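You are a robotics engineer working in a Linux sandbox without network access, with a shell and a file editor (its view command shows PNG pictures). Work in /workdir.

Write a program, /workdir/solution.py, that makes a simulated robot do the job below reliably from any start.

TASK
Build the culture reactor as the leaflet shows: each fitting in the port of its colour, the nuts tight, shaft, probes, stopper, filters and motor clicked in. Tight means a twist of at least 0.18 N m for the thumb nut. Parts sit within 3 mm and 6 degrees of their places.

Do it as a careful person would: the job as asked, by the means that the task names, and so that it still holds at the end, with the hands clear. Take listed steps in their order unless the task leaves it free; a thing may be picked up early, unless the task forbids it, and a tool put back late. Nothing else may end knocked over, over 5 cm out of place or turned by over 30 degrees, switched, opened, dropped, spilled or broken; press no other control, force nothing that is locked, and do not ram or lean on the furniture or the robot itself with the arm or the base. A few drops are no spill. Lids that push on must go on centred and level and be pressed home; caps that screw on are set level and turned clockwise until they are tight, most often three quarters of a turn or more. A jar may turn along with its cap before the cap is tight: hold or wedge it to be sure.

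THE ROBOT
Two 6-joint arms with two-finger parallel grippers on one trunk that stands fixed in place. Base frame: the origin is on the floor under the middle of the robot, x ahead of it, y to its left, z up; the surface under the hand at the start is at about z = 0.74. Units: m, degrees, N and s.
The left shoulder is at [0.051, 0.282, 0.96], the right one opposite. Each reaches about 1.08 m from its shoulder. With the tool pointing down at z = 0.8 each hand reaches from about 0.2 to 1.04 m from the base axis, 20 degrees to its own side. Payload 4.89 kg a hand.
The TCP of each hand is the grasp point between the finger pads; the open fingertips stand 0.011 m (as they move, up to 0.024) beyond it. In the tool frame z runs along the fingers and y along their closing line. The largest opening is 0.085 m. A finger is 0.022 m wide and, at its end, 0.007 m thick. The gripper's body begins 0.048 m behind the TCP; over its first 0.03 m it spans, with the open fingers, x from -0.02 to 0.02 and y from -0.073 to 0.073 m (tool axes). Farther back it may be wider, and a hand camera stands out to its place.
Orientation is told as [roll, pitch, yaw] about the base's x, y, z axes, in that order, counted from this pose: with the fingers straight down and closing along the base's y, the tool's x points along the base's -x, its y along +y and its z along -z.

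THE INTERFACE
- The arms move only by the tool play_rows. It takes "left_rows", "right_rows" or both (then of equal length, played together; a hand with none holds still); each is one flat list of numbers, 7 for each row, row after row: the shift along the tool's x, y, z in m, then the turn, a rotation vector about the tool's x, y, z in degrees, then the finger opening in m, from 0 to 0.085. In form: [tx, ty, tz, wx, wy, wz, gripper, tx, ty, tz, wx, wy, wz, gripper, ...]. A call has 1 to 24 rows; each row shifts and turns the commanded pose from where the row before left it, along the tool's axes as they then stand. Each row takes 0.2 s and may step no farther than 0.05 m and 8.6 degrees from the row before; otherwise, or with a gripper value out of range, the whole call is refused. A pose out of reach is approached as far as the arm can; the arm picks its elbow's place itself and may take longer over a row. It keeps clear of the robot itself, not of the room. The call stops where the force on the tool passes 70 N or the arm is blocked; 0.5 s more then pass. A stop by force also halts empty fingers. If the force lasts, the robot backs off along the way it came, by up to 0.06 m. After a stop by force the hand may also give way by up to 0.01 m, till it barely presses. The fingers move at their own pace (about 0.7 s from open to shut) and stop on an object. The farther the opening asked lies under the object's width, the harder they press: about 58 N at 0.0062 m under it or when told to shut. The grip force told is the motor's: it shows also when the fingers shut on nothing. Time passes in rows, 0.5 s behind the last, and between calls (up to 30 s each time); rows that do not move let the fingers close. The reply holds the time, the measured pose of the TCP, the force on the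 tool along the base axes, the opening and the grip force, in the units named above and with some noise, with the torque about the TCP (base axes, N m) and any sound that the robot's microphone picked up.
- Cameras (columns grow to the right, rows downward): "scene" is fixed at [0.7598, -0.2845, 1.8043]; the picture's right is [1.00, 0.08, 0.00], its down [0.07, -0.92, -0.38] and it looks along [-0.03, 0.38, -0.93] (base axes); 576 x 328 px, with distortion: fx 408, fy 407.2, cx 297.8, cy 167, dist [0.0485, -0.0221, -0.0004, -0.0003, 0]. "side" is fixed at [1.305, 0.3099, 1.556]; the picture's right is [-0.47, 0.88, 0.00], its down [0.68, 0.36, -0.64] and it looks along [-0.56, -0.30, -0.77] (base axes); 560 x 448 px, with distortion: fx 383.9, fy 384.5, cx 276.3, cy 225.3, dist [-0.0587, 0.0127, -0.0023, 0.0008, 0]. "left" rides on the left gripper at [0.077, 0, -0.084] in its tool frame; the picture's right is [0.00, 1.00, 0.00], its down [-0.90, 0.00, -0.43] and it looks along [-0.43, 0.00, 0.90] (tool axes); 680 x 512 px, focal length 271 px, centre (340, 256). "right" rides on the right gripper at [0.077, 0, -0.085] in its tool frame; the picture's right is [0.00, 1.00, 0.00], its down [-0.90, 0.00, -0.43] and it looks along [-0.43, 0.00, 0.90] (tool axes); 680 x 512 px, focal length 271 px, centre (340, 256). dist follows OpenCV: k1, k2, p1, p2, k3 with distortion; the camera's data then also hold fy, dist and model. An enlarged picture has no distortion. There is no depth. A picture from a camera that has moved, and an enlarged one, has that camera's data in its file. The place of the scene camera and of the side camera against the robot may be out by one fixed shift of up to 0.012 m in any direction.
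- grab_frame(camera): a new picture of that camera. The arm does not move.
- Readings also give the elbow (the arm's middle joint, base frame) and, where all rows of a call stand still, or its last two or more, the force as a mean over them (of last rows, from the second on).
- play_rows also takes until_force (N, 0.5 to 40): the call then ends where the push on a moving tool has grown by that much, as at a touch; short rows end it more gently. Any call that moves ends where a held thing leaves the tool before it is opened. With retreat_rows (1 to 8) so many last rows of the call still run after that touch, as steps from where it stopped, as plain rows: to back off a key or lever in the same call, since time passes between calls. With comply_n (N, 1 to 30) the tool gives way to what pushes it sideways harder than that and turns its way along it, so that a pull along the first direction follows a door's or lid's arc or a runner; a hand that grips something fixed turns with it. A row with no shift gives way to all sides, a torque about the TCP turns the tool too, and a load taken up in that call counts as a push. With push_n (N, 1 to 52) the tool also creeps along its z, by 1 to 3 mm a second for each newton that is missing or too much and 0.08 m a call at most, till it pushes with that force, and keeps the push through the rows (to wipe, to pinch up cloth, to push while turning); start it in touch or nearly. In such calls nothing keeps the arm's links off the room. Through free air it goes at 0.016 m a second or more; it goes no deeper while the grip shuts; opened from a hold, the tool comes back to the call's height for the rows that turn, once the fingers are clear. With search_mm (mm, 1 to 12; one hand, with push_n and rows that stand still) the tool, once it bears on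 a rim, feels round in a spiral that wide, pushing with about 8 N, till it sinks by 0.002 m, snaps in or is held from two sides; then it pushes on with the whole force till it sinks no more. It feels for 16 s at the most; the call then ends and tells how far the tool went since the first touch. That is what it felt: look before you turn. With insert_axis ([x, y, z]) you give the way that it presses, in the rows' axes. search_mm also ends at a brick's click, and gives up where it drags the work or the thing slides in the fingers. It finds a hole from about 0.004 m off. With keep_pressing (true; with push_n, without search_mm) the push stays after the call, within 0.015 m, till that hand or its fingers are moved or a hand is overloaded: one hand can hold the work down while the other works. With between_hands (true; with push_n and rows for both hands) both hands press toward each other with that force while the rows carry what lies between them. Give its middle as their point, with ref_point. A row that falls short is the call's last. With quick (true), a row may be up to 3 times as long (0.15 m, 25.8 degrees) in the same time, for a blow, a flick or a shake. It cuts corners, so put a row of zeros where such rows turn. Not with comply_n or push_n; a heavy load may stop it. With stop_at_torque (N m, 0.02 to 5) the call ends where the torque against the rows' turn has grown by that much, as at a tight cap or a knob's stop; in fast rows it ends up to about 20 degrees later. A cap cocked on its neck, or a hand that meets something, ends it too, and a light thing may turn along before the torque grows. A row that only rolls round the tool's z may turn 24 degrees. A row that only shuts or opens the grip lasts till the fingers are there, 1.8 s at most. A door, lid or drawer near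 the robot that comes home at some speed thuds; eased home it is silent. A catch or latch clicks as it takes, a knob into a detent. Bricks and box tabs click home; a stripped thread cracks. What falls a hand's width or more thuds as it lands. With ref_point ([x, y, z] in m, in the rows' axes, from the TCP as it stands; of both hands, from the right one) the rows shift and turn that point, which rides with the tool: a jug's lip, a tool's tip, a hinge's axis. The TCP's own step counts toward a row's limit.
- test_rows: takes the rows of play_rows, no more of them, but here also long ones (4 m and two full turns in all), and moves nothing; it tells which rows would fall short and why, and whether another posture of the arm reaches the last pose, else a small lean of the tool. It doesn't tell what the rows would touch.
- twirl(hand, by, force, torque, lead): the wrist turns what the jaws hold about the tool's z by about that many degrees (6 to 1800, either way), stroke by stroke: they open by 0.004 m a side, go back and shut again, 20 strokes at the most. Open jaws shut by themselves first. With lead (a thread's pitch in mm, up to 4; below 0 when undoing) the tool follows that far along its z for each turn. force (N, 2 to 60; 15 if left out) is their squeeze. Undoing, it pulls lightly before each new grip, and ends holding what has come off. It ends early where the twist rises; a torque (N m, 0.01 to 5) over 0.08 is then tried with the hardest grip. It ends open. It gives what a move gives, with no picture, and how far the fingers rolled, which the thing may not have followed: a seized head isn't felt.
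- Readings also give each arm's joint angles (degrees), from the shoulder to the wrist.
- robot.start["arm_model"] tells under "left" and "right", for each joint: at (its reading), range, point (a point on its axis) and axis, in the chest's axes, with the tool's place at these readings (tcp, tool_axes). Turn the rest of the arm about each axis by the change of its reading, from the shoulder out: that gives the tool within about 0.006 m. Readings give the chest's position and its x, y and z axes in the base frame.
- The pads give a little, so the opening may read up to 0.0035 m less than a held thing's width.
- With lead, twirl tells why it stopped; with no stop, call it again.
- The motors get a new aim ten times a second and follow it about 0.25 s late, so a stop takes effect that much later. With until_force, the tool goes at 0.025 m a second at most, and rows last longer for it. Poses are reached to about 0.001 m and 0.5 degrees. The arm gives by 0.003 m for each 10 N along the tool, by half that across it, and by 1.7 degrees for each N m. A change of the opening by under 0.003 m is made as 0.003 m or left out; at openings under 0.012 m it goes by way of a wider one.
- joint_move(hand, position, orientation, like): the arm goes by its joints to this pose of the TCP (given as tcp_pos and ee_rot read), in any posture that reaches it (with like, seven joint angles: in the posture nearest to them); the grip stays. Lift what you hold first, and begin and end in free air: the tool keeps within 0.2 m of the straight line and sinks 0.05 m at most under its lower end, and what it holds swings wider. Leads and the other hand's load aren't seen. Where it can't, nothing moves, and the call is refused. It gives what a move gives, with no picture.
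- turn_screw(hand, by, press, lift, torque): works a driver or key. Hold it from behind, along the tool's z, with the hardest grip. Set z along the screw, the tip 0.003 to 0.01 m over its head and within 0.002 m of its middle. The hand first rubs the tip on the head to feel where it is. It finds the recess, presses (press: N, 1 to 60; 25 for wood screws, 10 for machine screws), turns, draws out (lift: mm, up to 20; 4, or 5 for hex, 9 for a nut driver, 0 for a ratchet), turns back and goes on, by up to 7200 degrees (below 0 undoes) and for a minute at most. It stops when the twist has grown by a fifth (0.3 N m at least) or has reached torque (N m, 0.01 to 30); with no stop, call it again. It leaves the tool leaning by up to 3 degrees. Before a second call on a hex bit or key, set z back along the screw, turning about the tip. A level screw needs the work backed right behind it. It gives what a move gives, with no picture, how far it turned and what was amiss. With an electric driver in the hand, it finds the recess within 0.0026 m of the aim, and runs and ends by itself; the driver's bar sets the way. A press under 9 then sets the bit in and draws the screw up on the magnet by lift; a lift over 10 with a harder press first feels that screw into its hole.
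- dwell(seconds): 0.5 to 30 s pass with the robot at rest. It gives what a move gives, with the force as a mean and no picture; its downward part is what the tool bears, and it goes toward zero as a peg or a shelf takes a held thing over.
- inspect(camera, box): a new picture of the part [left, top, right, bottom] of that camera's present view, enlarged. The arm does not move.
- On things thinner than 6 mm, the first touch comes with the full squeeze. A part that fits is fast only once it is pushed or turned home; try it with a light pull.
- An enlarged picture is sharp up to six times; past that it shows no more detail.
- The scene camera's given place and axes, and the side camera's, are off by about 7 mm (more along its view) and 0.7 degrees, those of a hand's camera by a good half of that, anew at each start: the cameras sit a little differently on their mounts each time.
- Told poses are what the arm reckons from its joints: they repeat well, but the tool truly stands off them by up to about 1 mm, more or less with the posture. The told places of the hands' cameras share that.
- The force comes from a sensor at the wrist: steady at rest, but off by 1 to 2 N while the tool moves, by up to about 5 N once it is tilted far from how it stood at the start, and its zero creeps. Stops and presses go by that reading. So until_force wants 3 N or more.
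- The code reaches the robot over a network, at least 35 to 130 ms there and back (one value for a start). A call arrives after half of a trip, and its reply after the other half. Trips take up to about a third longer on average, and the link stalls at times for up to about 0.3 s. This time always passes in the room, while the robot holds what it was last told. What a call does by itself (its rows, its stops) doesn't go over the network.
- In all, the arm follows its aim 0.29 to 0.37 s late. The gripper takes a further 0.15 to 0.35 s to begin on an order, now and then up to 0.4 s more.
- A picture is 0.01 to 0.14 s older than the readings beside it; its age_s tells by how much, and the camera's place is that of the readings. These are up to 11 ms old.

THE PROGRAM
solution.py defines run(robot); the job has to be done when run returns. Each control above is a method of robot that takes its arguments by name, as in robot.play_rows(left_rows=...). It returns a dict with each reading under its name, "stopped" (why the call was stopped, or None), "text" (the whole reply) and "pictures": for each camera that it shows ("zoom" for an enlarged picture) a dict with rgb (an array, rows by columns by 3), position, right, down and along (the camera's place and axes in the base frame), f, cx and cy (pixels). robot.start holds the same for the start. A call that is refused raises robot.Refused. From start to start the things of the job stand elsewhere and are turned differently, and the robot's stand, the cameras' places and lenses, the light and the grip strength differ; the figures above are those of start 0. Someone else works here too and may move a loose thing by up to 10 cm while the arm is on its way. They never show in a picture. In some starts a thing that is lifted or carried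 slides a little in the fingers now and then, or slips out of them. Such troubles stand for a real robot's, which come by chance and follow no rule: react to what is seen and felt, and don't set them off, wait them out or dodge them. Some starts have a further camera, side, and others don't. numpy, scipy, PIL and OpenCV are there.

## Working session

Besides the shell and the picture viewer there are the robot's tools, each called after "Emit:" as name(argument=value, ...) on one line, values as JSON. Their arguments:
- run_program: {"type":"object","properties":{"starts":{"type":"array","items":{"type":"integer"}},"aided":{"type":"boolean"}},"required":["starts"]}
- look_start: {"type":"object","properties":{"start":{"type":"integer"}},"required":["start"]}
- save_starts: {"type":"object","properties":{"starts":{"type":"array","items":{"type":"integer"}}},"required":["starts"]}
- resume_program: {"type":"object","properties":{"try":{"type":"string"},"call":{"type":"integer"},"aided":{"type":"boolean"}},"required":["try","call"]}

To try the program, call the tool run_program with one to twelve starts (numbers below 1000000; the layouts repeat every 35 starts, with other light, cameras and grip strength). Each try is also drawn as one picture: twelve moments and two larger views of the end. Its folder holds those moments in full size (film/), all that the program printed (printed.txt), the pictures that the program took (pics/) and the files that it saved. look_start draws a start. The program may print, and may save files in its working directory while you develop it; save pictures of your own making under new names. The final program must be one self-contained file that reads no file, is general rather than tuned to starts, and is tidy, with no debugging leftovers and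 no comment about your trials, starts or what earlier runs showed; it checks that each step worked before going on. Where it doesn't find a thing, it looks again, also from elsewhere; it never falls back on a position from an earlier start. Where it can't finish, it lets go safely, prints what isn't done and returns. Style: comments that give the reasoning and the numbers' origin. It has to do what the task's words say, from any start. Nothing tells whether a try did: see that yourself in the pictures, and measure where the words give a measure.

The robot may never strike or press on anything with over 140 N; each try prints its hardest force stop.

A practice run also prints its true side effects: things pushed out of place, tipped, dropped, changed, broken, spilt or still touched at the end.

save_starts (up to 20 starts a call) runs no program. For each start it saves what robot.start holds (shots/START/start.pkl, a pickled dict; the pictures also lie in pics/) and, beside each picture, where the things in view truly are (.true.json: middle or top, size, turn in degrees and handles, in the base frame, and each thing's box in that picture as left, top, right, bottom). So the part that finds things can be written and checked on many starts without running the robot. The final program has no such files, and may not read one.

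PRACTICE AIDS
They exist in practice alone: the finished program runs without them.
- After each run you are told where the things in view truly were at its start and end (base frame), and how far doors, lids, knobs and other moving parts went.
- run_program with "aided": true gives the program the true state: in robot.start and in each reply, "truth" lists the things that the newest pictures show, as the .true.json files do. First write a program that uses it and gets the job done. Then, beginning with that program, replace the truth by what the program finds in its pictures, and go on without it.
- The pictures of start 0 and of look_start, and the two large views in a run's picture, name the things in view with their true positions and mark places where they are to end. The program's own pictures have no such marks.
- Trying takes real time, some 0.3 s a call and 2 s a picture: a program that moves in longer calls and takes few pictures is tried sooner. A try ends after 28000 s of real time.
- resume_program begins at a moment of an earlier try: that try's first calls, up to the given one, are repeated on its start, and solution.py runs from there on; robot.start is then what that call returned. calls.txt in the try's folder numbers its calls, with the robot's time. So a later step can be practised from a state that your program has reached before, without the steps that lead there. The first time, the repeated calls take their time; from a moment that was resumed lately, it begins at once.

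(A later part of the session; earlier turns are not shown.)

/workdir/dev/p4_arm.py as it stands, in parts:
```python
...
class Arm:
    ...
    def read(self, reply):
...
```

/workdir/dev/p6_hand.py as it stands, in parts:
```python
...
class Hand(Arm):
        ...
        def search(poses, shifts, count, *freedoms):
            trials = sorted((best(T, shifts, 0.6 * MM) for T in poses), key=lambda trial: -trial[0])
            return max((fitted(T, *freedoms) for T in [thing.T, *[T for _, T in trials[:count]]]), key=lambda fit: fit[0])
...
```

Emit:
run_program(starts=[72,74,41,45,47,50,51,60], aided=true)

```text
start 72: the program ran to its end; ended at 1170 s after 647 calls; force stops 0; side effects: none; picture: runs/030_start72/film.png
truly, at the start (base frame, m): reactor base middle [0.838, 0.103, 0.806], turned -135.0 degrees; steel impeller middle [0.809, 0.301, 0.75], turned -43.0 degrees; spacer sleeve middle [0.745, 0.021, 0.75], turned 109.0 degrees; plastic impeller middle [0.698, 0.199, 0.75], turned -14.0 degrees; drive coupling middle [0.547, -0.006, 0.749], turned 175.0 degrees; head plate middle [0.982, 0.464, 0.752], turned 0.0 degrees; air pipe middle [0.715, -0.108, 0.804], turned -147.0 degrees; vent condenser middle [0.727, -0.043, 0.787], turned -147.0 degrees; stirrer shaft middle [0.676, -0.134, 0.804], turned -147.0 degrees; thumb nut middle [0.987, 0.126, 0.749], turned -114.0 degrees; thumb nut middle [0.747, 0.285, 0.749], turned -166.0 degrees; thumb nut middle [0.862, 0.332, 0.749], turned 154.0 degrees; acidity probe middle [0.688, -0.068, 0.799], turned -147.0 degrees; oxygen probe middle [0.753, -0.083, 0.799], turned -147.0 degrees; temperature probe middle [0.65, -0.094, 0.794], turned -147.0 degrees; blanking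 stopper middle [0.779, 0.217, 0.749], turned 124.0 degrees
truly, at the end (base frame, m): reactor base middle [0.809, 0.122, 0.806], turned -135.0 degrees; steel impeller middle [0.809, 0.301, 0.75], turned -43.0 degrees; spacer sleeve middle [0.745, 0.021, 0.75], turned 109.0 degrees; plastic impeller middle [0.698, 0.199, 0.75], turned -14.0 degrees; drive coupling middle [0.547, -0.006, 0.749], turned 175.0 degrees; head plate middle [0.982, 0.464, 0.752], turned 0.0 degrees; air pipe middle [0.715, -0.108, 0.804], turned -147.0 degrees; vent condenser middle [0.727, -0.043, 0.787], turned -146.0 degrees; stirrer shaft middle [0.407, -0.026, 0.745], turned 10.0 degrees; thumb nut middle [0.987, 0.126, 0.749], turned -114.0 degrees; thumb nut middle [0.747, 0.285, 0.749], turned -166.0 degrees; thumb nut middle [0.862, 0.332, 0.749], turned 154.0 degrees; acidity probe middle [0.688, -0.068, 0.799], turned -147.0 degrees; oxygen probe middle [0.753, -0.083, 0.799], turned -147.0 degrees; temperature probe middle [0.65, -0.094, 0.794], turned -147.0 degrees; blanking stopper middle [0.93, 0.251, 0.749], turned 119.0 degrees
stirrer shaft, attempt 1: the stirrer shaft slipped out of the fingers
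stirrer shaft, attempt 2: there is no way to bring the stirrer shaft to its place
stirrer shaft, attempt 3: there is no way to bring the stirrer shaft to its place
stirrer shaft, attempt 4: there is no way to bring the stirrer shaft to its place
stirrer shaft, attempt 5: the stirrer shaft slipped out of the fingers
stirrer shaft, attempt 6: the stirrer shaft is not where it was
stirrer shaft, attempt 7: the stirrer shaft slipped out of the fingers
stirrer shaft, attempt 8: the stirrer shaft slipped out of the fingers

start 74: the program ran to its end; ended at 1669 s after 965 calls; force stops 0; side effects: none; picture: runs/030_start74/film.png
truly, at the start (base frame, m): reactor base middle [0.888, 0.058, 0.806], turned 133.0 degrees; steel impeller middle [0.615, 0.091, 0.75], turned 9.0 degrees; spacer sleeve middle [0.94, 0.241, 0.75], turned 25.0 degrees; plastic impeller middle [0.967, -0.075, 0.75], turned 180.0 degrees; drive coupling middle [0.972, -0.195, 0.749], turned -47.0 degrees; head plate middle [1.107, 0.273, 0.752], turned 28.0 degrees; air pipe middle [0.768, -0.163, 0.804], turned -136.0 degrees; vent condenser middle [0.768, -0.096, 0.787], turned -136.0 degrees; stirrer shaft middle [0.735, -0.195, 0.804], turned -136.0 degrees; thumb nut middle [0.69, 0.086, 0.749], turned 126.0 degrees; thumb nut middle [0.782, 0.197, 0.749], turned -55.0 degrees; thumb nut middle [0.7, 0.206, 0.749], turned 140.0 degrees; acidity probe middle [0.735, -0.128, 0.799], turned -136.0 degrees; oxygen probe middle [0.801, -0.131, 0.799], turned -136.0 degrees; temperature probe middle [0.701, -0.16, 0.794], turned -136.0 degrees; blanking stopper middle [0.515, 0.051, 0.749], turned -146.0 degrees
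truly, at the end (base frame, m): reactor base middle [0.81, 0.125, 0.806], turned 130.0 degrees; steel impeller middle [0.81, 0.126, 0.795], turned 9.0 degrees; spacer sleeve middle [0.81, 0.125, 0.814], turned -38.0 degrees; plastic impeller middle [0.967, -0.075, 0.75], turned 180.0 degrees; drive coupling middle [0.972, -0.195, 0.749], turned -47.0 degrees; head plate middle [1.107, 0.273, 0.752], turned 28.0 degrees; air pipe middle [0.768, -0.163, 0.804], turned -136.0 degrees; vent condenser middle [0.768, -0.096, 0.787], turned -136.0 degrees; stirrer shaft middle [0.81, 0.125, 0.828], turned -118.0 degrees; thumb nut middle [0.69, 0.086, 0.749], turned 126.0 degrees; thumb nut middle [0.78, 0.364, 0.749], turned -142.0 degrees; thumb nut middle [0.7, 0.206, 0.749], turned 140.0 degrees; acidity probe middle [0.735, -0.128, 0.799], turned -136.0 degrees; oxygen probe middle [0.801, -0.131, 0.799], turned -136.0 degrees; temperature probe middle [0.701, -0.16, 0.794], turned -136.0 degrees; blanking stopper middle [0.515, 0.051, 0.749], turned -146.0 degrees
stirrer shaft, attempt 1: the thumb nut slipped out of the fingers
spacer sleeve, attempt 1: the spacer sleeve slipped out of the fingers
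spacer sleeve, attempt 2: the spacer sleeve cannot be found
spacer sleeve, attempt 3: the spacer sleeve is not where it was
spacer sleeve, attempt 4: the spacer sleeve is not where it was
spacer sleeve, attempt 5: the spacer sleeve cannot be found

start 41: the program ran to its end; ended at 2072 s after 1279 calls; force stops 0; side effects: bio motor on the floor; picture: runs/030_start41/film.png
truly, at the start (base frame, m): reactor base middle [0.715, -0.07, 0.806], turned 180.0 degrees; steel impeller middle [0.601, 0.084, 0.75], turned -147.0 degrees; spacer sleeve middle [0.763, 0.075, 0.75], turned 84.0 degrees; plastic impeller middle [0.826, 0.194, 0.75], turned -52.0 degrees; drive coupling middle [0.65, 0.202, 0.749], turned -4.0 degrees; head plate middle [0.975, -0.029, 0.752], turned -86.0 degrees; air pipe middle [0.51, -0.212, 0.804], turned 157.0 degrees; vent condenser middle [0.571, -0.187, 0.787], turned 157.0 degrees; stirrer shaft middle [0.468, -0.194, 0.804], turned 157.0 degrees; thumb nut middle [0.845, 0.053, 0.749], turned 14.0 degrees; thumb nut middle [0.726, -0.215, 0.749], turned -106.0 degrees; thumb nut middle [0.707, 0.078, 0.749], turned 126.0 degrees; acidity probe middle [0.529, -0.168, 0.799], turned 157.0 degrees; oxygen probe middle [0.552, -0.231, 0.799], turned 157.0 degrees; temperature probe middle [0.487, -0.15, 0.794], turned 157.0 degrees; blanking stopper middle [0.389, -0.191, 0.749], turned 78.0 degrees
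truly, at the end (base frame, m): reactor base middle [0.715, -0.07, 0.806], turned -180.0 degrees; steel impeller middle [0.715, -0.07, 0.795], turned -161.0 degrees; spacer sleeve middle [0.715, -0.07, 0.814], turned 80.0 degrees; plastic impeller middle [0.717, -0.073, 0.834], turned -60.0 degrees; drive coupling middle [0.715, -0.07, 0.883], turned -24.0 degrees; head plate middle [0.715, -0.083, 0.862], turned 180.0 degrees; air pipe middle [0.751, -0.07, 0.848], turned -161.0 degrees; vent condenser middle [0.733, -0.04, 0.866], turned -131.0 degrees; stirrer shaft middle [0.715, -0.07, 0.828], turned 160.0 degrees; thumb nut middle [0.654, -0.028, 0.865], turned -19.0 degrees; thumb nut middle [0.715, -0.144, 0.865], turned -144.0 degrees; thumb nut middle [0.775, -0.027, 0.865], turned 70.0 degrees; acidity probe middle [0.679, -0.07, 0.848], turned 100.0 degrees; oxygen probe middle [0.697, -0.102, 0.848], turned -131.0 degrees; temperature probe middle [0.733, -0.102, 0.853], turned 149.0 degrees; blanking stopper middle [0.697, -0.039, 0.866], turned -155.0 degrees
thumb nut, attempt 1: the thumb nut is not where it was
motor, attempt 1: the motor slipped out of the fingers
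motor, attempt 2: the motor cannot be found
motor, attempt 3: the motor cannot be found
motor, attempt 4: the motor cannot be found

start 45: the program ran to its end; ended at 1569 s after 835 calls; force stops 0; side effects: none; picture: runs/030_start45/film.png
truly, at the start (base frame, m): reactor base middle [0.833, 0.087, 0.806], turned -126.0 degrees; steel impeller middle [0.974, 0.194, 0.75], turned -131.0 degrees; spacer sleeve middle [0.694, -0.009, 0.75], turned 17.0 degrees; plastic impeller middle [0.58, 0.103, 0.75], turned -122.0 degrees; drive coupling middle [0.62, -0.134, 0.749], turned -157.0 degrees; head plate middle [1.044, 0.353, 0.752], turned -23.0 degrees; air pipe middle [0.787, -0.141, 0.804], turned -124.0 degrees; vent condenser middle [0.773, -0.076, 0.787], turned -124.0 degrees; stirrer shaft middle [0.761, -0.179, 0.804], turned -124.0 degrees; thumb nut middle [0.634, 0.283, 0.749], turned 67.0 degrees; thumb nut middle [0.818, 0.28, 0.749], turned -29.0 degrees; thumb nut middle [0.744, 0.324, 0.749], turned -118.0 degrees; acidity probe middle [0.747, -0.114, 0.799], turned -124.0 degrees; oxygen probe middle [0.813, -0.103, 0.799], turned -124.0 degrees; temperature probe middle [0.721, -0.152, 0.794], turned -124.0 degrees; blanking stopper middle [0.513, 0.045, 0.749], turned -30.0 degrees
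truly, at the end (base frame, m): reactor base middle [0.806, 0.114, 0.806], turned -126.0 degrees; steel impeller middle [0.806, 0.114, 0.795], turned -133.0 degrees; spacer sleeve middle [0.805, 0.114, 0.814], turned 58.0 degrees; plastic impeller middle [0.772, 0.116, 0.782], turned -16.0 degrees; drive coupling middle [0.62, -0.134, 0.749], turned -157.0 degrees; head plate middle [1.044, 0.353, 0.752], turned -23.0 degrees; air pipe middle [0.787, -0.141, 0.804], turned -124.0 degrees; vent condenser middle [0.773, -0.076, 0.787], turned -124.0 degrees; stirrer shaft middle [0.806, 0.114, 0.828], turned -105.0 degrees; thumb nut middle [0.634, 0.283, 0.749], turned 67.0 degrees; thumb nut middle [0.818, 0.28, 0.749], turned -29.0 degrees; thumb nut middle [0.744, 0.324, 0.749], turned -118.0 degrees; acidity probe middle [0.747, -0.114, 0.799], turned -124.0 degrees; oxygen probe middle [0.813, -0.103, 0.799], turned -124.0 degrees; temperature probe middle [0.721, -0.152, 0.794], turned -124.0 degrees; blanking stopper middle [0.513, 0.045, 0.749], turned -30.0 degrees
plastic impeller, attempt 1: the plastic impeller slipped out of the fingers
plastic impeller, attempt 2: the plastic impeller cannot be found
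plastic impeller, attempt 3: the plastic impeller cannot be found
plastic impeller, attempt 4: the plastic impeller cannot be found

start 47: the program ran to its end; ended at 136 s after 73 calls; force stops 0; side effects: bio shaft is still touched; picture: runs/030_start47/film.png
truly, at the start (base frame, m): reactor base middle [0.784, 0.159, 0.806], turned -50.0 degrees; steel impeller middle [0.696, 0.384, 0.75], turned -82.0 degrees; spacer sleeve middle [0.661, 0.242, 0.75], turned 86.0 degrees; plastic impeller middle [0.516, -0.13, 0.75], turned 42.0 degrees; drive coupling middle [0.469, -0.024, 0.749], turned -95.0 degrees; head plate middle [0.954, 0.286, 0.752], turned -126.0 degrees; air pipe middle [0.795, -0.127, 0.804], turned -105.0 degrees; vent condenser middle [0.76, -0.07, 0.787], turned -105.0 degrees; stirrer shaft middle [0.784, -0.171, 0.804], turned -105.0 degrees; thumb nut middle [0.964, 0.487, 0.749], turned -99.0 degrees; thumb nut middle [1.049, 0.408, 0.749], turned -137.0 degrees; thumb nut middle [0.9, 0.428, 0.749], turned 91.0 degrees; acidity probe middle [0.749, -0.115, 0.799], turned -105.0 degrees; oxygen probe middle [0.807, -0.082, 0.799], turned -105.0 degrees; temperature probe middle [0.737, -0.159, 0.794], turned -105.0 degrees; blanking stopper middle [0.665, 0.303, 0.749], turned 178.0 degrees
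truly, at the end (base frame, m): reactor base middle [0.784, 0.159, 0.806], turned -50.0 degrees; steel impeller middle [0.696, 0.384, 0.75], turned -82.0 degrees; spacer sleeve middle [0.661, 0.242, 0.75], turned 86.0 degrees; plastic impeller middle [0.516, -0.13, 0.75], turned 42.0 degrees; drive coupling middle [0.469, -0.024, 0.749], turned -95.0 degrees; head plate middle [0.954, 0.286, 0.752], turned -126.0 degrees; air pipe middle [0.795, -0.127, 0.804], turned -105.0 degrees; vent condenser middle [0.76, -0.07, 0.787], turned -105.0 degrees; stirrer shaft middle [0.784, -0.171, 0.804], turned -105.0 degrees; thumb nut middle [0.964, 0.487, 0.749], turned -99.0 degrees; thumb nut middle [1.049, 0.408, 0.749], turned -137.0 degrees; thumb nut middle [0.9, 0.428, 0.749], turned 91.0 degrees; acidity probe middle [0.749, -0.115, 0.799], turned -105.0 degrees; oxygen probe middle [0.807, -0.082, 0.799], turned -105.0 degrees; temperature probe middle [0.737, -0.159, 0.794], turned -105.0 degrees; blanking stopper middle [0.665, 0.303, 0.749], turned 178.0 degrees
stirrer shaft, attempt 1: there is no clear way for the hand
stirrer shaft, attempt 2: there is no clear way for the hand
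stirrer shaft, attempt 3: there is no clear way for the hand
stirrer shaft, attempt 4: there is no clear way for the hand
stirrer shaft, attempt 5: there is no clear way for the hand
stirrer shaft, attempt 6: there is no clear way for the hand
stirrer shaft, attempt 7: there is no clear way for the hand
stirrer shaft, attempt 8: there is no clear way for the hand

start 50: the program ran to its end; ended at 1691 s after 814 calls; force stops 0; side effects: none; picture: runs/030_start50/film.png
truly, at the start (base frame, m): reactor base middle [0.915, 0.043, 0.806], turned -131.0 degrees; steel impeller middle [0.786, 0.225, 0.75], turned -168.0 degrees; spacer sleeve middle [0.916, 0.391, 0.75], turned -97.0 degrees; plastic impeller middle [0.862, 0.282, 0.75], turned 129.0 degrees; drive coupling middle [0.853, -0.107, 0.749], turned 32.0 degrees; head plate middle [1.082, 0.212, 0.752], turned -124.0 degrees; air pipe middle [0.754, -0.122, 0.804], turned -137.0 degrees; vent condenser middle [0.755, -0.056, 0.787], turned -137.0 degrees; stirrer shaft middle [0.72, -0.154, 0.804], turned -137.0 degrees; thumb nut middle [0.94, 0.306, 0.749], turned -69.0 degrees; thumb nut middle [0.937, 0.443, 0.749], turned -165.0 degrees; thumb nut middle [0.891, 0.217, 0.749], turned -150.0 degrees; acidity probe middle [0.721, -0.087, 0.799], turned -137.0 degrees; oxygen probe middle [0.788, -0.091, 0.799], turned -137.0 degrees; temperature probe middle [0.688, -0.118, 0.794], turned -137.0 degrees; blanking stopper middle [0.731, -0.301, 0.749], turned 8.0 degrees
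truly, at the end (base frame, m): reactor base middle [0.797, 0.093, 0.806], turned -137.0 degrees; steel impeller middle [0.571, 0.069, 0.75], turned 170.0 degrees; spacer sleeve middle [0.916, 0.391, 0.75], turned -97.0 degrees; plastic impeller middle [0.862, 0.282, 0.75], turned 129.0 degrees; drive coupling middle [0.853, -0.107, 0.749], turned 32.0 degrees; head plate middle [1.082, 0.212, 0.752], turned -124.0 degrees; air pipe middle [0.754, -0.122, 0.804], turned -137.0 degrees; vent condenser middle [0.755, -0.056, 0.787], turned -137.0 degrees; stirrer shaft middle [0.78, 0.005, 0.79], turned -150.0 degrees; thumb nut middle [0.94, 0.306, 0.749], turned -69.0 degrees; thumb nut middle [0.937, 0.443, 0.749], turned -165.0 degrees; thumb nut middle [0.891, 0.217, 0.749], turned -150.0 degrees; acidity probe middle [0.721, -0.087, 0.799], turned -137.0 degrees; oxygen probe middle [0.788, -0.091, 0.799], turned -137.0 degrees; temperature probe middle [0.688, -0.118, 0.794], turned -137.0 degrees; blanking stopper middle [0.731, -0.301, 0.749], turned 8.0 degrees
stirrer shaft, attempt 1: the stirrer shaft slipped out of the fingers
stirrer shaft, attempt 2: the fingers did not close on the stirrer shaft as they should
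stirrer shaft, attempt 3: the stirrer shaft is not where it was
stirrer shaft, attempt 4: the stirrer shaft is not where it was
stirrer shaft, attempt 5: the fingers did not close on the stirrer shaft as they should
stirrer shaft, attempt 6: the fingers did not close on the stirrer shaft as they should
stirrer shaft, attempt 7: there is no way to bring the stirrer shaft to its place
stirrer shaft, attempt 8: the stirrer shaft is not where it was

start 51: the program ran to its end; ended at 1270 s after 702 calls; force stops 0; side effects: none; picture: runs/030_start51/film.png
truly, at the start (base frame, m): reactor base middle [0.698, -0.035, 0.806], turned 168.0 degrees; steel impeller middle [0.7, 0.165, 0.75], turned 41.0 degrees; spacer sleeve middle [0.746, 0.218, 0.75], turned -57.0 degrees; plastic impeller middle [0.345, -0.006, 0.75], turned 169.0 degrees; drive coupling middle [0.351, 0.06, 0.749], turned -28.0 degrees; head plate middle [0.99, -0.105, 0.752], turned 20.0 degrees; air pipe middle [0.5, -0.124, 0.804], turned 179.0 degrees; vent condenser middle [0.546, -0.077, 0.787], turned 179.0 degrees; stirrer shaft middle [0.454, -0.124, 0.804], turned 179.0 degrees; thumb nut middle [0.85, -0.165, 0.749], turned -165.0 degrees; thumb nut middle [0.861, 0.026, 0.749], turned 104.0 degrees; thumb nut middle [0.979, 0.059, 0.749], turned -84.0 degrees; acidity probe middle [0.5, -0.076, 0.799], turned 179.0 degrees; oxygen probe middle [0.546, -0.125, 0.799], turned 179.0 degrees; temperature probe middle [0.454, -0.076, 0.794], turned 179.0 degrees; blanking stopper middle [0.392, -0.072, 0.749], turned 23.0 degrees
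truly, at the end (base frame, m): reactor base middle [0.698, -0.035, 0.806], turned 168.0 degrees; steel impeller middle [0.7, -0.036, 0.891], turned 12.0 degrees; spacer sleeve middle [0.746, 0.218, 0.75], turned -57.0 degrees; plastic impeller middle [0.345, -0.006, 0.75], turned 169.0 degrees; drive coupling middle [0.351, 0.06, 0.749], turned -28.0 degrees; head plate middle [0.99, -0.105, 0.752], turned 20.0 degrees; air pipe middle [0.5, -0.124, 0.804], turned 179.0 degrees; vent condenser middle [0.546, -0.077, 0.787], turned 179.0 degrees; stirrer shaft middle [0.698, -0.035, 0.828], turned 179.0 degrees; thumb nut middle [0.85, -0.165, 0.749], turned -165.0 degrees; thumb nut middle [0.861, 0.026, 0.749], turned 104.0 degrees; thumb nut middle [0.979, 0.059, 0.749], turned -84.0 degrees; acidity probe middle [0.5, -0.076, 0.799], turned 179.0 degrees; oxygen probe middle [0.546, -0.125, 0.799], turned 179.0 degrees; temperature probe middle [0.454, -0.076, 0.794], turned 179.0 degrees; blanking stopper middle [0.392, -0.072, 0.749], turned 23.0 degrees
steel impeller, attempt 1: the steel impeller slipped out of the fingers
steel impeller, attempt 2: the steel impeller cannot be found
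steel impeller, attempt 3: the steel impeller cannot be found
steel impeller, attempt 4: the steel impeller cannot be found

start 60: the program ran to its end; ended at 1316 s after 785 calls; force stops 0; side effects: none; picture: runs/030_start60/film.png
truly, at the start (base frame, m): reactor base middle [0.715, -0.011, 0.806], turned -80.0 degrees; steel impeller middle [0.621, 0.127, 0.75], turned -89.0 degrees; spacer sleeve middle [0.451, 0.12, 0.75], turned -64.0 degrees; plastic impeller middle [0.464, 0.169, 0.75], turned -166.0 degrees; drive coupling middle [0.578, 0.209, 0.749], turned -149.0 degrees; head plate middle [1.005, -0.032, 0.752], turned -129.0 degrees; air pipe middle [0.455, -0.084, 0.804], turned 180.0 degrees; vent condenser middle [0.501, -0.036, 0.787], turned 180.0 degrees; stirrer shaft middle [0.409, -0.084, 0.804], turned 180.0 degrees; thumb nut middle [0.672, 0.212, 0.749], turned 177.0 degrees; thumb nut middle [0.826, 0.244, 0.749], turned -168.0 degrees; thumb nut middle [0.846, 0.148, 0.749], turned -39.0 degrees; acidity probe middle [0.455, -0.036, 0.799], turned 180.0 degrees; oxygen probe middle [0.501, -0.084, 0.799], turned 180.0 degrees; temperature probe middle [0.409, -0.036, 0.794], turned 180.0 degrees; blanking stopper middle [0.272, -0.085, 0.749], turned 114.0 degrees
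truly, at the end (base frame, m): reactor base middle [0.715, -0.011, 0.806], turned -80.0 degrees; steel impeller middle [0.685, 0.003, 0.779], turned -110.0 degrees; spacer sleeve middle [0.451, 0.12, 0.75], turned -64.0 degrees; plastic impeller middle [0.464, 0.169, 0.75], turned -166.0 degrees; drive coupling middle [0.578, 0.209, 0.749], turned -149.0 degrees; head plate middle [1.005, -0.032, 0.752], turned -129.0 degrees; air pipe middle [0.455, -0.084, 0.804], turned 180.0 degrees; vent condenser middle [0.501, -0.036, 0.787], turned 180.0 degrees; stirrer shaft middle [0.715, -0.011, 0.828], turned -179.0 degrees; thumb nut middle [0.672, 0.212, 0.749], turned 177.0 degrees; thumb nut middle [0.826, 0.244, 0.749], turned -168.0 degrees; thumb nut middle [0.846, 0.148, 0.749], turned -39.0 degrees; acidity probe middle [0.455, -0.036, 0.799], turned 180.0 degrees; oxygen probe middle [0.501, -0.084, 0.799], turned 180.0 degrees; temperature probe middle [0.409, -0.036, 0.794], turned 180.0 degrees; blanking stopper middle [0.272, -0.085, 0.749], turned 114.0 degrees
stirrer shaft, attempt 1: the stirrer shaft slipped out of the fingers
steel impeller, attempt 1: the steel impeller slipped out of the fingers
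steel impeller, attempt 2: the steel impeller cannot be found
steel impeller, attempt 3: the steel impeller cannot be found
steel impeller, attempt 4: the steel impeller cannot be found
```

```bash
cd /workdir/log; for s in 72 74 41 45 50 51 60; do echo "--- $s"; grep -B3 -E "slipped" 030_start$s/log.txt | grep -E "stop|slipped|pick|relocate|hold|lift" | cut -c1-190; done; echo; tail -22 030_start47/log.txt | head -14 | cut -c1-200
```

```text
--- 72
109/193s     stop [801.1, 98.8, 1035.8] aim [8.0, 22.6, -2.0] [-0.5 -0.3  0.7] [ 0.03 -0.08  0.  ] INDUCED: the held thing left the tool
109/193s TROUBLE the stirrer shaft slipped out of the fingers
434/827s     stop [467.1, -127.4, 816.7] aim [-0.5, -0.1, 0.4] [ 1.  -0.8  0.7] [0.08 0.13 0.08] stopped in row 4 (left hand): the held thing left the tool; the commanded pose is now the 
434/827s TROUBLE the stirrer shaft slipped out of the fingers
557/1031s     stop [529.6, -64.9, 819.0] aim [2.5, -1.2, -0.9] [ 0.7 -1.  -0.9] [ 0.15  0.17 -0.1 ] stopped in row 4 (left hand): the held thing left the tool; the commanded pose is now the 
557/1031s TROUBLE the stirrer shaft slipped out of the fingers
647/1170s     stop [427.6, 39.2, 813.6] aim [-0.1, 0.3, 0.5] [-0.4  2.3  0.9] [-0.07 -0.03  0.02] stopped in row 4 (left hand): the held thing left the tool; the commanded pose is now the 
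647/1170s TROUBLE the stirrer shaft slipped out of the fingers
--- 74
58/112s     stop [840.5, 339.5, 797.8] aim [-0.7, 0.3, 0.9] [-0.1 -0.3  0.2] [ 0.05 -0.04  0.01] INDUCED: the held thing left the tool
58/112s TROUBLE the thumb nut slipped out of the fingers
212/344s     stop [809.4, 124.5, 945.8] aim [0.5, 0.6, 0.5] [0.4 0.  0.1] [0.01 0.07 0.01] INDUCED: the held thing left the tool
212/344s TROUBLE the spacer sleeve slipped out of the fingers
--- 41
806/1327s     stop [425.3, 103.8, 1051.6] aim [290.2, -173.5, -0.4] [-0.2  0.4  0.4] [-0.09 -0.01 -0.03] INDUCED: the held thing left the tool
806/1327s TROUBLE the motor slipped out of the fingers
--- 45
209/348s     stop [805.1, 115.5, 954.1] aim [0.1, -1.1, 0.6] [ 0.2 -1.1 -0.1] [0.17 0.03 0.01] INDUCED: the held thing left the tool
209/348s TROUBLE the plastic impeller slipped out of the fingers
--- 50
106/197s     stop [779.9, 12.2, 1035.0] aim [16.6, 81.3, -1.5] [-0.9  0.4  0.7] [-0.06 -0.17 -0.01] INDUCED: the held thing left the tool
106/197s TROUBLE the stirrer shaft slipped out of the fingers
--- 51
102/184s     stop [697.7, -36.1, 952.9] aim [-0.5, 0.2, 0.6] [0.2 0.2 0.4] [-0.03  0.04  0.  ] INDUCED: the held thing left the tool
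102/184s TROUBLE the steel impeller slipped out of the fingers
--- 60
76/144s     stop [582.5, -32.1, 1014.8] aim [133.6, 20.9, -20.8] [0.8 0.2 0.2] [-0.04  0.1  -0.01] INDUCED: the held thing left the tool
76/144s TROUBLE the stirrer shaft slipped out of the fingers
189/323s     stop [715.9, -9.9, 954.3] aim [0.1, -0.5, 0.0] [0.6 0.2 1. ] [-0.05  0.1   0.01] INDUCED: the held thing left the tool
189/323s TROUBLE the steel impeller slipped out of the fingers

73/136s put down stirrer shaft [783.1, -172.2, 744.0]
73/136s TROUBLE there is no clear way for the hand
73/136s put down stirrer shaft [664.4, -11.6, 743.3]
73/136s TROUBLE there is no clear way for the hand
73/136s put down stirrer shaft [664.4, -11.6, 743.3]
73/136s TROUBLE there is no clear way for the hand
73/136s put down stirrer shaft [664.4, -11.6, 743.3]
73/136s TROUBLE there is no clear way for the hand
73/136s put down stirrer shaft [664.4, -11.6, 743.3]
73/136s TROUBLE there is no clear way for the hand
73/136s put down stirrer shaft [664.4, -11.6, 743.3]
73/136s TROUBLE there is no clear way for the hand
73/136s FAILED the stirrer shaft could not be fitted
73/136s Traceback (most recent call last):
```

```bash
cd /workdir/dev; cat > t38.py <<'EOF'
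import glob, re
tot = 0
for f in sorted(glob.glob('../log/0*/log.txt')):
    L = open(f).read().split('\n'); picks = sum(' grip ' in l for l in L); tot += picks
    for i, l in enumerate(L):
        if 'slipped out' in l and 'INDUCED' not in L[i - 1]:
            g = max(j for j in range(i) if ' grip ' in L[j]) if any(' grip ' in x for x in L[:i]) else 0
            t = lambda l: int(re.match(r'\d+/(\d+)s', l).group(1)); c = lambda l: int(l.split('/')[0])
            m = re.search(r'stop (\[.*?\]) aim (\[.*?\]).*?(row \d+)?', L[i - 1]); r = re.search(r'row \d+', L[i - 1])
            print(f.split('/')[2], l.split('the ')[1].split(' slip')[0][:12], 'dt', t(l) - t(L[g]), 'calls', c(l) - c(L[g]), m and m.group(1), m and m.group(2), r and r.group(0), '|', ' '.join(x.split()[1] for x in L[g + 1:i - 1]))
print(tot, 'picks')
EOF
./py t38.py | cut -c1-170
```

```text
018_start7 motor dt 5 calls 2 [766.7, -82.5, 1105.3] [-1.2, 0.5, 17.7] row 11 | heard:
019_start11 steel impell dt 3 calls 2 [615.3, 177.2, 913.9] [0.2, -0.0, 42.2] row 4 | risen
019_start11 filter dt 3 calls 2 [729.3, 278.4, 894.4] [-0.5, -0.1, 119.4] row 4 | risen
019_start11 filter dt 6 calls 3 [755.0, -106.4, 956.5] [26.2, 265.9, 60.3] row 5 | risen heard:
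019_start5 filter dt 4 calls 2 [767.2, -110.8, 937.6] [-16.9, 13.1, 77.7] row 5 | risen heard:
019_start5 filter dt 1 calls 1 [755.2, -116.4, 816.5] [0.5, -0.4, 0.8] row 4 | 
019_start5 motor dt 11 calls 3 [692.5, -207.0, 810.6] [0.8, -0.8, 1.0] row 13 | risen
019_start7 thumb nut dt 6 calls 3 [811.3, 242.5, 938.1] [-66.8, -65.0, -6.8] row 8 | risen heard:
019_start7 thumb nut dt 15 calls 13 [747.7, 180.1, 900.5] [-1.0, 0.5, -9.3] row 2 | risen hold hold sight off down off down off
019_start8 drive coupli dt 3 calls 2 [588.0, 175.3, 948.7] [-0.4, -0.2, 0.3] row 5 | risen heard:
020_start19 spacer sleev dt 1 calls 1 [823.9, 401.4, 818.4] [2.0, -0.8, -1.2] row 5 | 
026_start21 steel impell dt 4 calls 2 [657.6, 164.2, 812.1] [-87.3, -34.1, -5.9] row 13 | risen
026_start21 head plate dt 1 calls 1 [1095.4, 336.3, 829.5] [-0.3, -0.3, -0.6] row 5 | 
026_start34 acidity prob dt 4 calls 2 [871.4, 330.4, 960.9] [0.3, 0.3, 89.8] row 6 | risen
030_start72 stirrer shaf dt 1 calls 1 [467.1, -127.4, 816.7] [-0.5, -0.1, 0.4] row 4 | 
030_start72 stirrer shaf dt 1 calls 1 [529.6, -64.9, 819.0] [2.5, -1.2, -0.9] row 4 | 
030_start72 stirrer shaf dt 2 calls 1 [427.6, 39.2, 813.6] [-0.1, 0.3, 0.5] row 4 | 
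716 picks
```

```bash
cd /workdir/log; awk -F/ '$1>=109' 030_start72/log.txt | grep -vE " off | risen|hunt|check|clutter" | cut -c1-210 | head -90
```

```text
109/193s     stop [801.1, 98.8, 1035.8] aim [8.0, 22.6, -2.0] [-0.5 -0.3  0.7] [ 0.03 -0.08  0.  ] INDUCED: the held thing left the tool
109/193s TROUBLE the stirrer shaft slipped out of the fingers
165/271s survey [('rack', [701.1, -88.8]), ('base', [809.1, 121.4]), ('leafl', [1118.7, 23.7]), ('holde', [639.7, 17.5]), ('head ', [981.5, 463.9])] LOST ['stirrer shaft']
175/293s   scrutiny stirrer shaft False [851.4, 37.3, 744.9] tilt 90 agree 0.56
175/293s   scrutiny stirrer shaft False [779.4, -8.2, 783.9] tilt 90 agree 0.50
175/293s   scrutiny stirrer shaft False [852.6, 31.0, 764.9] tilt 90 agree 0.49
175/293s scrutinised [792.0, 1.0, 740.0] 0.56 #12 #13 #14 true-seen [-69.4, -38.3, 32.1] tilt 82
177/317s TROUBLE there is no way to bring the stirrer shaft to its place
230/390s survey [('rack', [701.1, -88.8]), ('base', [809.1, 121.4]), ('leafl', [1118.7, 23.7]), ('holde', [639.7, 17.5]), ('head ', [981.5, 463.9])] LOST ['stirrer shaft']
240/411s   scrutiny stirrer shaft False [857.3, 45.7, 744.9] tilt 90 agree 0.00
240/411s   scrutiny stirrer shaft False [740.2, 61.0, 764.9] tilt 90 agree 0.50
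240/411s   scrutiny stirrer shaft True [858.0, 45.6, 739.2] tilt 88 agree 0.85
240/411s   scrutiny stirrer shaft True [783.0, -0.3, 773.9] tilt 79 agree 0.62
240/411s scrutinised [792.0, 31.0, 760.0] 0.82 #15 #16 #17 true-seen [-76.0, -46.6, 37.8] tilt 82
242/447s TROUBLE there is no way to bring the stirrer shaft to its place
283/509s survey [('rack', [701.1, -88.8]), ('base', [809.1, 121.4]), ('leafl', [1118.7, 23.7]), ('holde', [639.7, 17.5]), ('head ', [981.5, 463.9])] LOST ['stirrer shaft']
293/530s   scrutiny stirrer shaft False [860.1, 44.4, 744.9] tilt 90 agree 0.00
293/530s   scrutiny stirrer shaft False [740.4, 60.6, 764.9] tilt 90 agree 0.49
293/530s   scrutiny stirrer shaft True [859.2, 47.0, 738.5] tilt 89 agree 0.87
293/530s   scrutiny stirrer shaft True [778.6, -9.5, 769.8] tilt 80 agree 0.59
293/530s scrutinised [792.0, 31.0, 760.0] 0.84 #18 #19 #20 true-seen [-77.2, -48.0, 38.5] tilt 82
309/586s base [809.1, 121.5, 740.0] -134.26 ([-0.1, 0.1, -0.0], [0.0, 0.0, 0.0]) agree 0.74 0.52 ([-0.5, -1.0, 9.6], [-0.0, -0.2, 0.2]) #21 #22 #23 #24 #25 true-seen [-0.1, 0.5, 0.0] tilt 0
310/593s TROUBLE there is no way to bring the stirrer shaft to its place
366/671s survey [('rack', [701.1, -88.8]), ('base', [809.1, 121.5]), ('leafl', [1118.7, 23.7]), ('holde', [639.7, 17.5]), ('head ', [981.5, 463.9])] LOST ['stirrer shaft']
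376/693s   scrutiny stirrer shaft False [816.6, 0.0, 744.9] tilt 90 agree 0.25
376/693s   scrutiny stirrer shaft False [777.1, -14.7, 783.9] tilt 90 agree 0.50
376/693s   scrutiny stirrer shaft False [821.9, -0.8, 764.9] tilt 90 agree 0.38
376/693s   scrutiny stirrer shaft True [776.3, -12.5, 774.5] tilt 59 agree 0.50
376/693s   scrutiny stirrer shaft True [776.1, -16.7, 781.6] tilt 87 agree 0.53
376/693s   scrutiny stirrer shaft True [781.1, -2.1, 778.2] tilt 103 agree 0.63
376/693s scrutinised [771.0, -50.0, 740.0] 0.60 #26 #27 #28 true-seen [0.9, 1.1, -1.2] tilt 82
382/738s   rests 0.52 0.56 differ 167
382/738s fit stirrer shaft [785.9, -1.7, 764.7] by [4.8, 0.4, -13.5] tilt 90.0 agree 0.56 #29 true-seen [-3.9, 0.7, 12.3] tilt 82
382/738s relocate stirrer shaft right [464.5, -125.0] lean 90 tilt 90 to 90
385/745s fit stirrer shaft [784.1, -2.1, 764.8] by [-1.8, -0.4, 0.0] tilt 90.0 agree 0.67 #30 true-seen [-2.1, 1.1, 12.2] tilt 82
388/750s grip 9.6 ([0.9, -0.3, 0.4], [-0.2, -0.0, 0.0]) [ 0.  -1.6  0. ]
394/760s hold 0.68 ([0.6, -0.3, 2.5], [0.1, 1.9, -0.9]) slid 0.68 ([3.0, -0.0, -14.8], [0.2, -16.0, -0.3]) #31 true-seen [-1.9, 0.8, 11.8] tilt 82
395/762s   down 12.0 ([0.1, -0.4, 11.2], [0.0, -0.1, 0.3]) [-0.9 -0.4 -1.7] None 
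396/763s   down 3.0 ([0.2, -0.3, 2.8], [0.0, -0.1, -0.2]) [ 0.2  0.5 -1.7] None 
397/764s     stop [525.9, -123.9, 764.9] aim [-0.5, 0.8, -0.1] [-0.5 -1.6  0.3] [ 0.24 -0.07  0.02] stopped in row 2 (right hand): the force on the tool changed by as much as was asked; the 
397/764s   down -2.5 ([0.2, -0.2, -1.1], [0.0, -0.1, -0.2]) [-0.5 -1.6  0.3] STOP 
402/770s   rests 0.73 0.80 differ 1
402/770s fit stirrer shaft [524.7, -127.9, 745.1] by [-0.3, -2.9, 0.1] tilt 90.0 agree 0.80 #32 true-seen [0.3, 0.9, -0.1] tilt 90
407/783s   rests 0.74 0.74 differ 178
407/783s fit stirrer shaft [524.4, -124.3, 745.1] by [-0.2, 3.6, -0.0] tilt 90.0 agree 0.74 #33 true-seen [0.6, -2.7, -0.1] tilt 90
407/783s relocate stirrer shaft left [585.5, -125.0] lean 90 tilt 90 to 90
410/790s fit stirrer shaft [524.5, -124.9, 745.0] by [0.0, -0.5, -0.0] tilt 90.0 agree 0.73 #34 true-seen [0.5, -2.1, -0.0] tilt 90
413/796s grip 10.0 ([-1.1, 0.7, -0.5], [-0.3, -0.1, -0.3]) [ 0.7 -0.7  0.6]
417/803s hold 0.71 ([-1.1, 0.2, -2.5], [0.1, 1.0, 0.2]) slid 0.71 ([-0.1, 0.2, -2.5], [0.0, 0.3, 0.2]) #35 true-seen [0.1, 0.1, 1.6] tilt 90
418/806s   down 12.0 ([-0.1, 0.2, 11.8], [0.2, 0.0, 0.2]) [ 1.3 -0.1 -0.2] None 
419/807s   down 3.0 ([0.0, -0.0, 2.8], [0.2, 0.0, 0.2]) [0.9 0.1 0.1] None 
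420/808s     stop [482.0, -124.9, 766.1] aim [0.2, 0.1, -1.9] [ 0.8 -0.4  0.5] [0.04 0.13 0.01] stopped in row 2 (left hand): the force on the tool changed by as much as was asked; the c
420/808s   down -2.5 ([-0.2, -0.0, -0.4], [0.2, 0.1, 0.2]) [ 0.8 -0.4  0.5] STOP 
425/814s   rests 0.78 0.77 differ 180
425/814s fit stirrer shaft [525.2, -124.2, 744.9] by [0.2, 0.8, -0.0] tilt 90.0 agree 0.78 #36 true-seen [-0.2, -2.8, 0.1] tilt 90
425/814s pick stirrer shaft lean 45 [-22.2, -0.0, 119.1]
430/820s fit stirrer shaft [525.5, -127.4, 744.8] by [0.3, -3.2, -0.1] tilt 90.0 agree 0.59 #37 true-seen [-0.5, 0.4, 0.2] tilt 90
433/826s grip 10.0 ([0.2, 0.1, 0.3], [0.1, 0.0, 0.1]) [ 0.9 -0.8  1.3]
434/827s     stop [467.1, -127.4, 816.7] aim [-0.5, -0.1, 0.4] [ 1.  -0.8  0.7] [0.08 0.13 0.08] stopped in row 4 (left hand): the held thing left the tool; the commanded pose is now the 
434/827s TROUBLE the stirrer shaft slipped out of the fingers
477/895s   found stirrer shaft [520.9, -127.3, 744.9] tilt 90 gain 0.380
477/895s survey [('rack', [701.1, -88.8]), ('base', [809.1, 121.5]), ('leafl', [1118.7, 23.7]), ('holde', [639.7, 17.5]), ('head ', [981.5, 463.9])]  []
481/908s   rests 0.60 0.58 differ 176
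481/908s fit stirrer shaft [521.4, -130.2, 744.9] by [0.5, -2.8, 0.0] tilt 90.0 agree 0.60 #38 true-seen [-0.4, 3.2, 0.1] tilt 90
486/921s   rests 0.77 0.77 differ 0
486/921s fit stirrer shaft [520.8, -123.7, 744.9] by [-0.5, 6.5, -0.0] tilt 90.0 agree 0.77 #39 true-seen [0.2, -3.3, 0.1] tilt 90
486/921s relocate stirrer shaft left [585.5, -125.0] lean 90 tilt 90 to 90
489/929s fit stirrer shaft [520.9, -123.7, 744.9] by [0.0, -0.0, -0.0] tilt 90.0 agree -0.01 #40 true-seen [-44.9, 64.7, 0.1] tilt 90
489/929s TROUBLE the stirrer shaft is not where it was
544/1009s   found stirrer shaft [474.5, -59.3, 744.9] tilt 90 gain 0.418
544/1009s survey [('rack', [701.1, -88.8]), ('base', [809.1, 121.5]), ('leafl', [1118.7, 23.7]), ('holde', [639.7, 17.5]), ('head ', [981.5, 463.9])]  []
547/1017s   rests 0.79 0.79 differ 0
547/1017s fit stirrer shaft [475.9, -56.5, 744.9] by [1.4, 2.7, 0.0] tilt 90.0 agree 0.79 #41 true-seen [0.1, -2.5, 0.1] tilt 90
550/1020s   rests 0.81 0.81 differ 0
550/1020s fit stirrer shaft [476.0, -56.5, 744.9] by [0.1, 0.0, 0.0] tilt 90.0 agree 0.81 #42 true-seen [0.0, -2.5, 0.1] tilt 90
550/1020s pick stirrer shaft lean 60 [-23.8, -0.0, 115.8]
553/1025s fit stirrer shaft [475.8, -56.4, 745.0] by [-0.2, 0.1, 0.1] tilt 90.0 agree 0.82 #43 true-seen [0.2, -2.6, 0.0] tilt 90
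556/1030s grip 9.6 ([-0.6, -0.0, 0.6], [-0.2, 0.3, -0.1]) [ 1.2 -0.7 -0.4]
557/1031s     stop [529.6, -64.9, 819.0] aim [2.5, -1.2, -0.9] [ 0.7 -1.  -0.9] [ 0.15  0.17 -0.1 ] stopped in row 4 (left hand): the held thing left the tool; the commanded pose is now the 
557/1031s TROUBLE the stirrer shaft slipped out of the fingers
614/1116s   found stirrer shaft [477.6, -58.0, 744.9] tilt 90 gain 0.411
614/1116s survey [('rack', [701.1, -88.8]), ('base', [809.1, 121.5]), ('leafl', [1118.7, 23.7]), ('holde', [639.7, 17.5]), ('head ', [981.5, 463.9])]  []
617/1125s   rests 0.79 0.79 differ 180
617/1125s fit stirrer shaft [478.7, -55.5, 744.9] by [1.1, 2.5, 0.0] tilt 90.0 agree 0.79 #44 true-seen [-0.7, -2.5, 0.1] tilt 90
620/1129s   rests 0.80 0.80 differ 180
620/1129s fit stirrer shaft [478.8, -55.1, 744.9] by [0.0, 0.5, 0.0] tilt 90.0 agree 0.80 #45 true-seen [-0.8, -2.9, 0.1] tilt 90
620/1129s relocate stirrer shaft left [445.5, -79.6] lean 90 tilt 90 to 90
623/1133s fit stirrer shaft [478.6, -55.1, 744.9] by [-0.1, -0.0, 0.0] tilt 90.0 agree 0.71 #46 true-seen [-0.6, -2.9, 0.1] tilt 90
626/1139s grip 10.0 ([-0.3, 0.4, -0.1], [-0.2, 0.2, -0.1]) [-0.5  0.7  1.7]
630/1144s hold 0.85 ([0.1, -0.1, -2.1], [1.1, 0.0, 0.4]) slid 0.86 ([0.3, -1.2, -1.8], [-0.0, 0.1, 0.3]) #47 true-seen [-0.4, 0.0, 0.7] tilt 90
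```

```bash
cd /workdir/dev; wc -l p*.py; ls /workdir/log | tail -20
```

```text
   178 p1_kin.py
   492 p2_world.py
   210 p3_vision.py
   190 p4_arm.py
   345 p5_survey.py
   497 p6_hand.py
   476 p7_job.py
  2388 total
024_start33
025_start18
026_start1
026_start13
026_start21
026_start23
026_start24
026_start31
026_start34
026_start4
028_start37
028_start39
030_start41
030_start45
030_start47
030_start50
030_start51
030_start60
030_start72
030_start74
```

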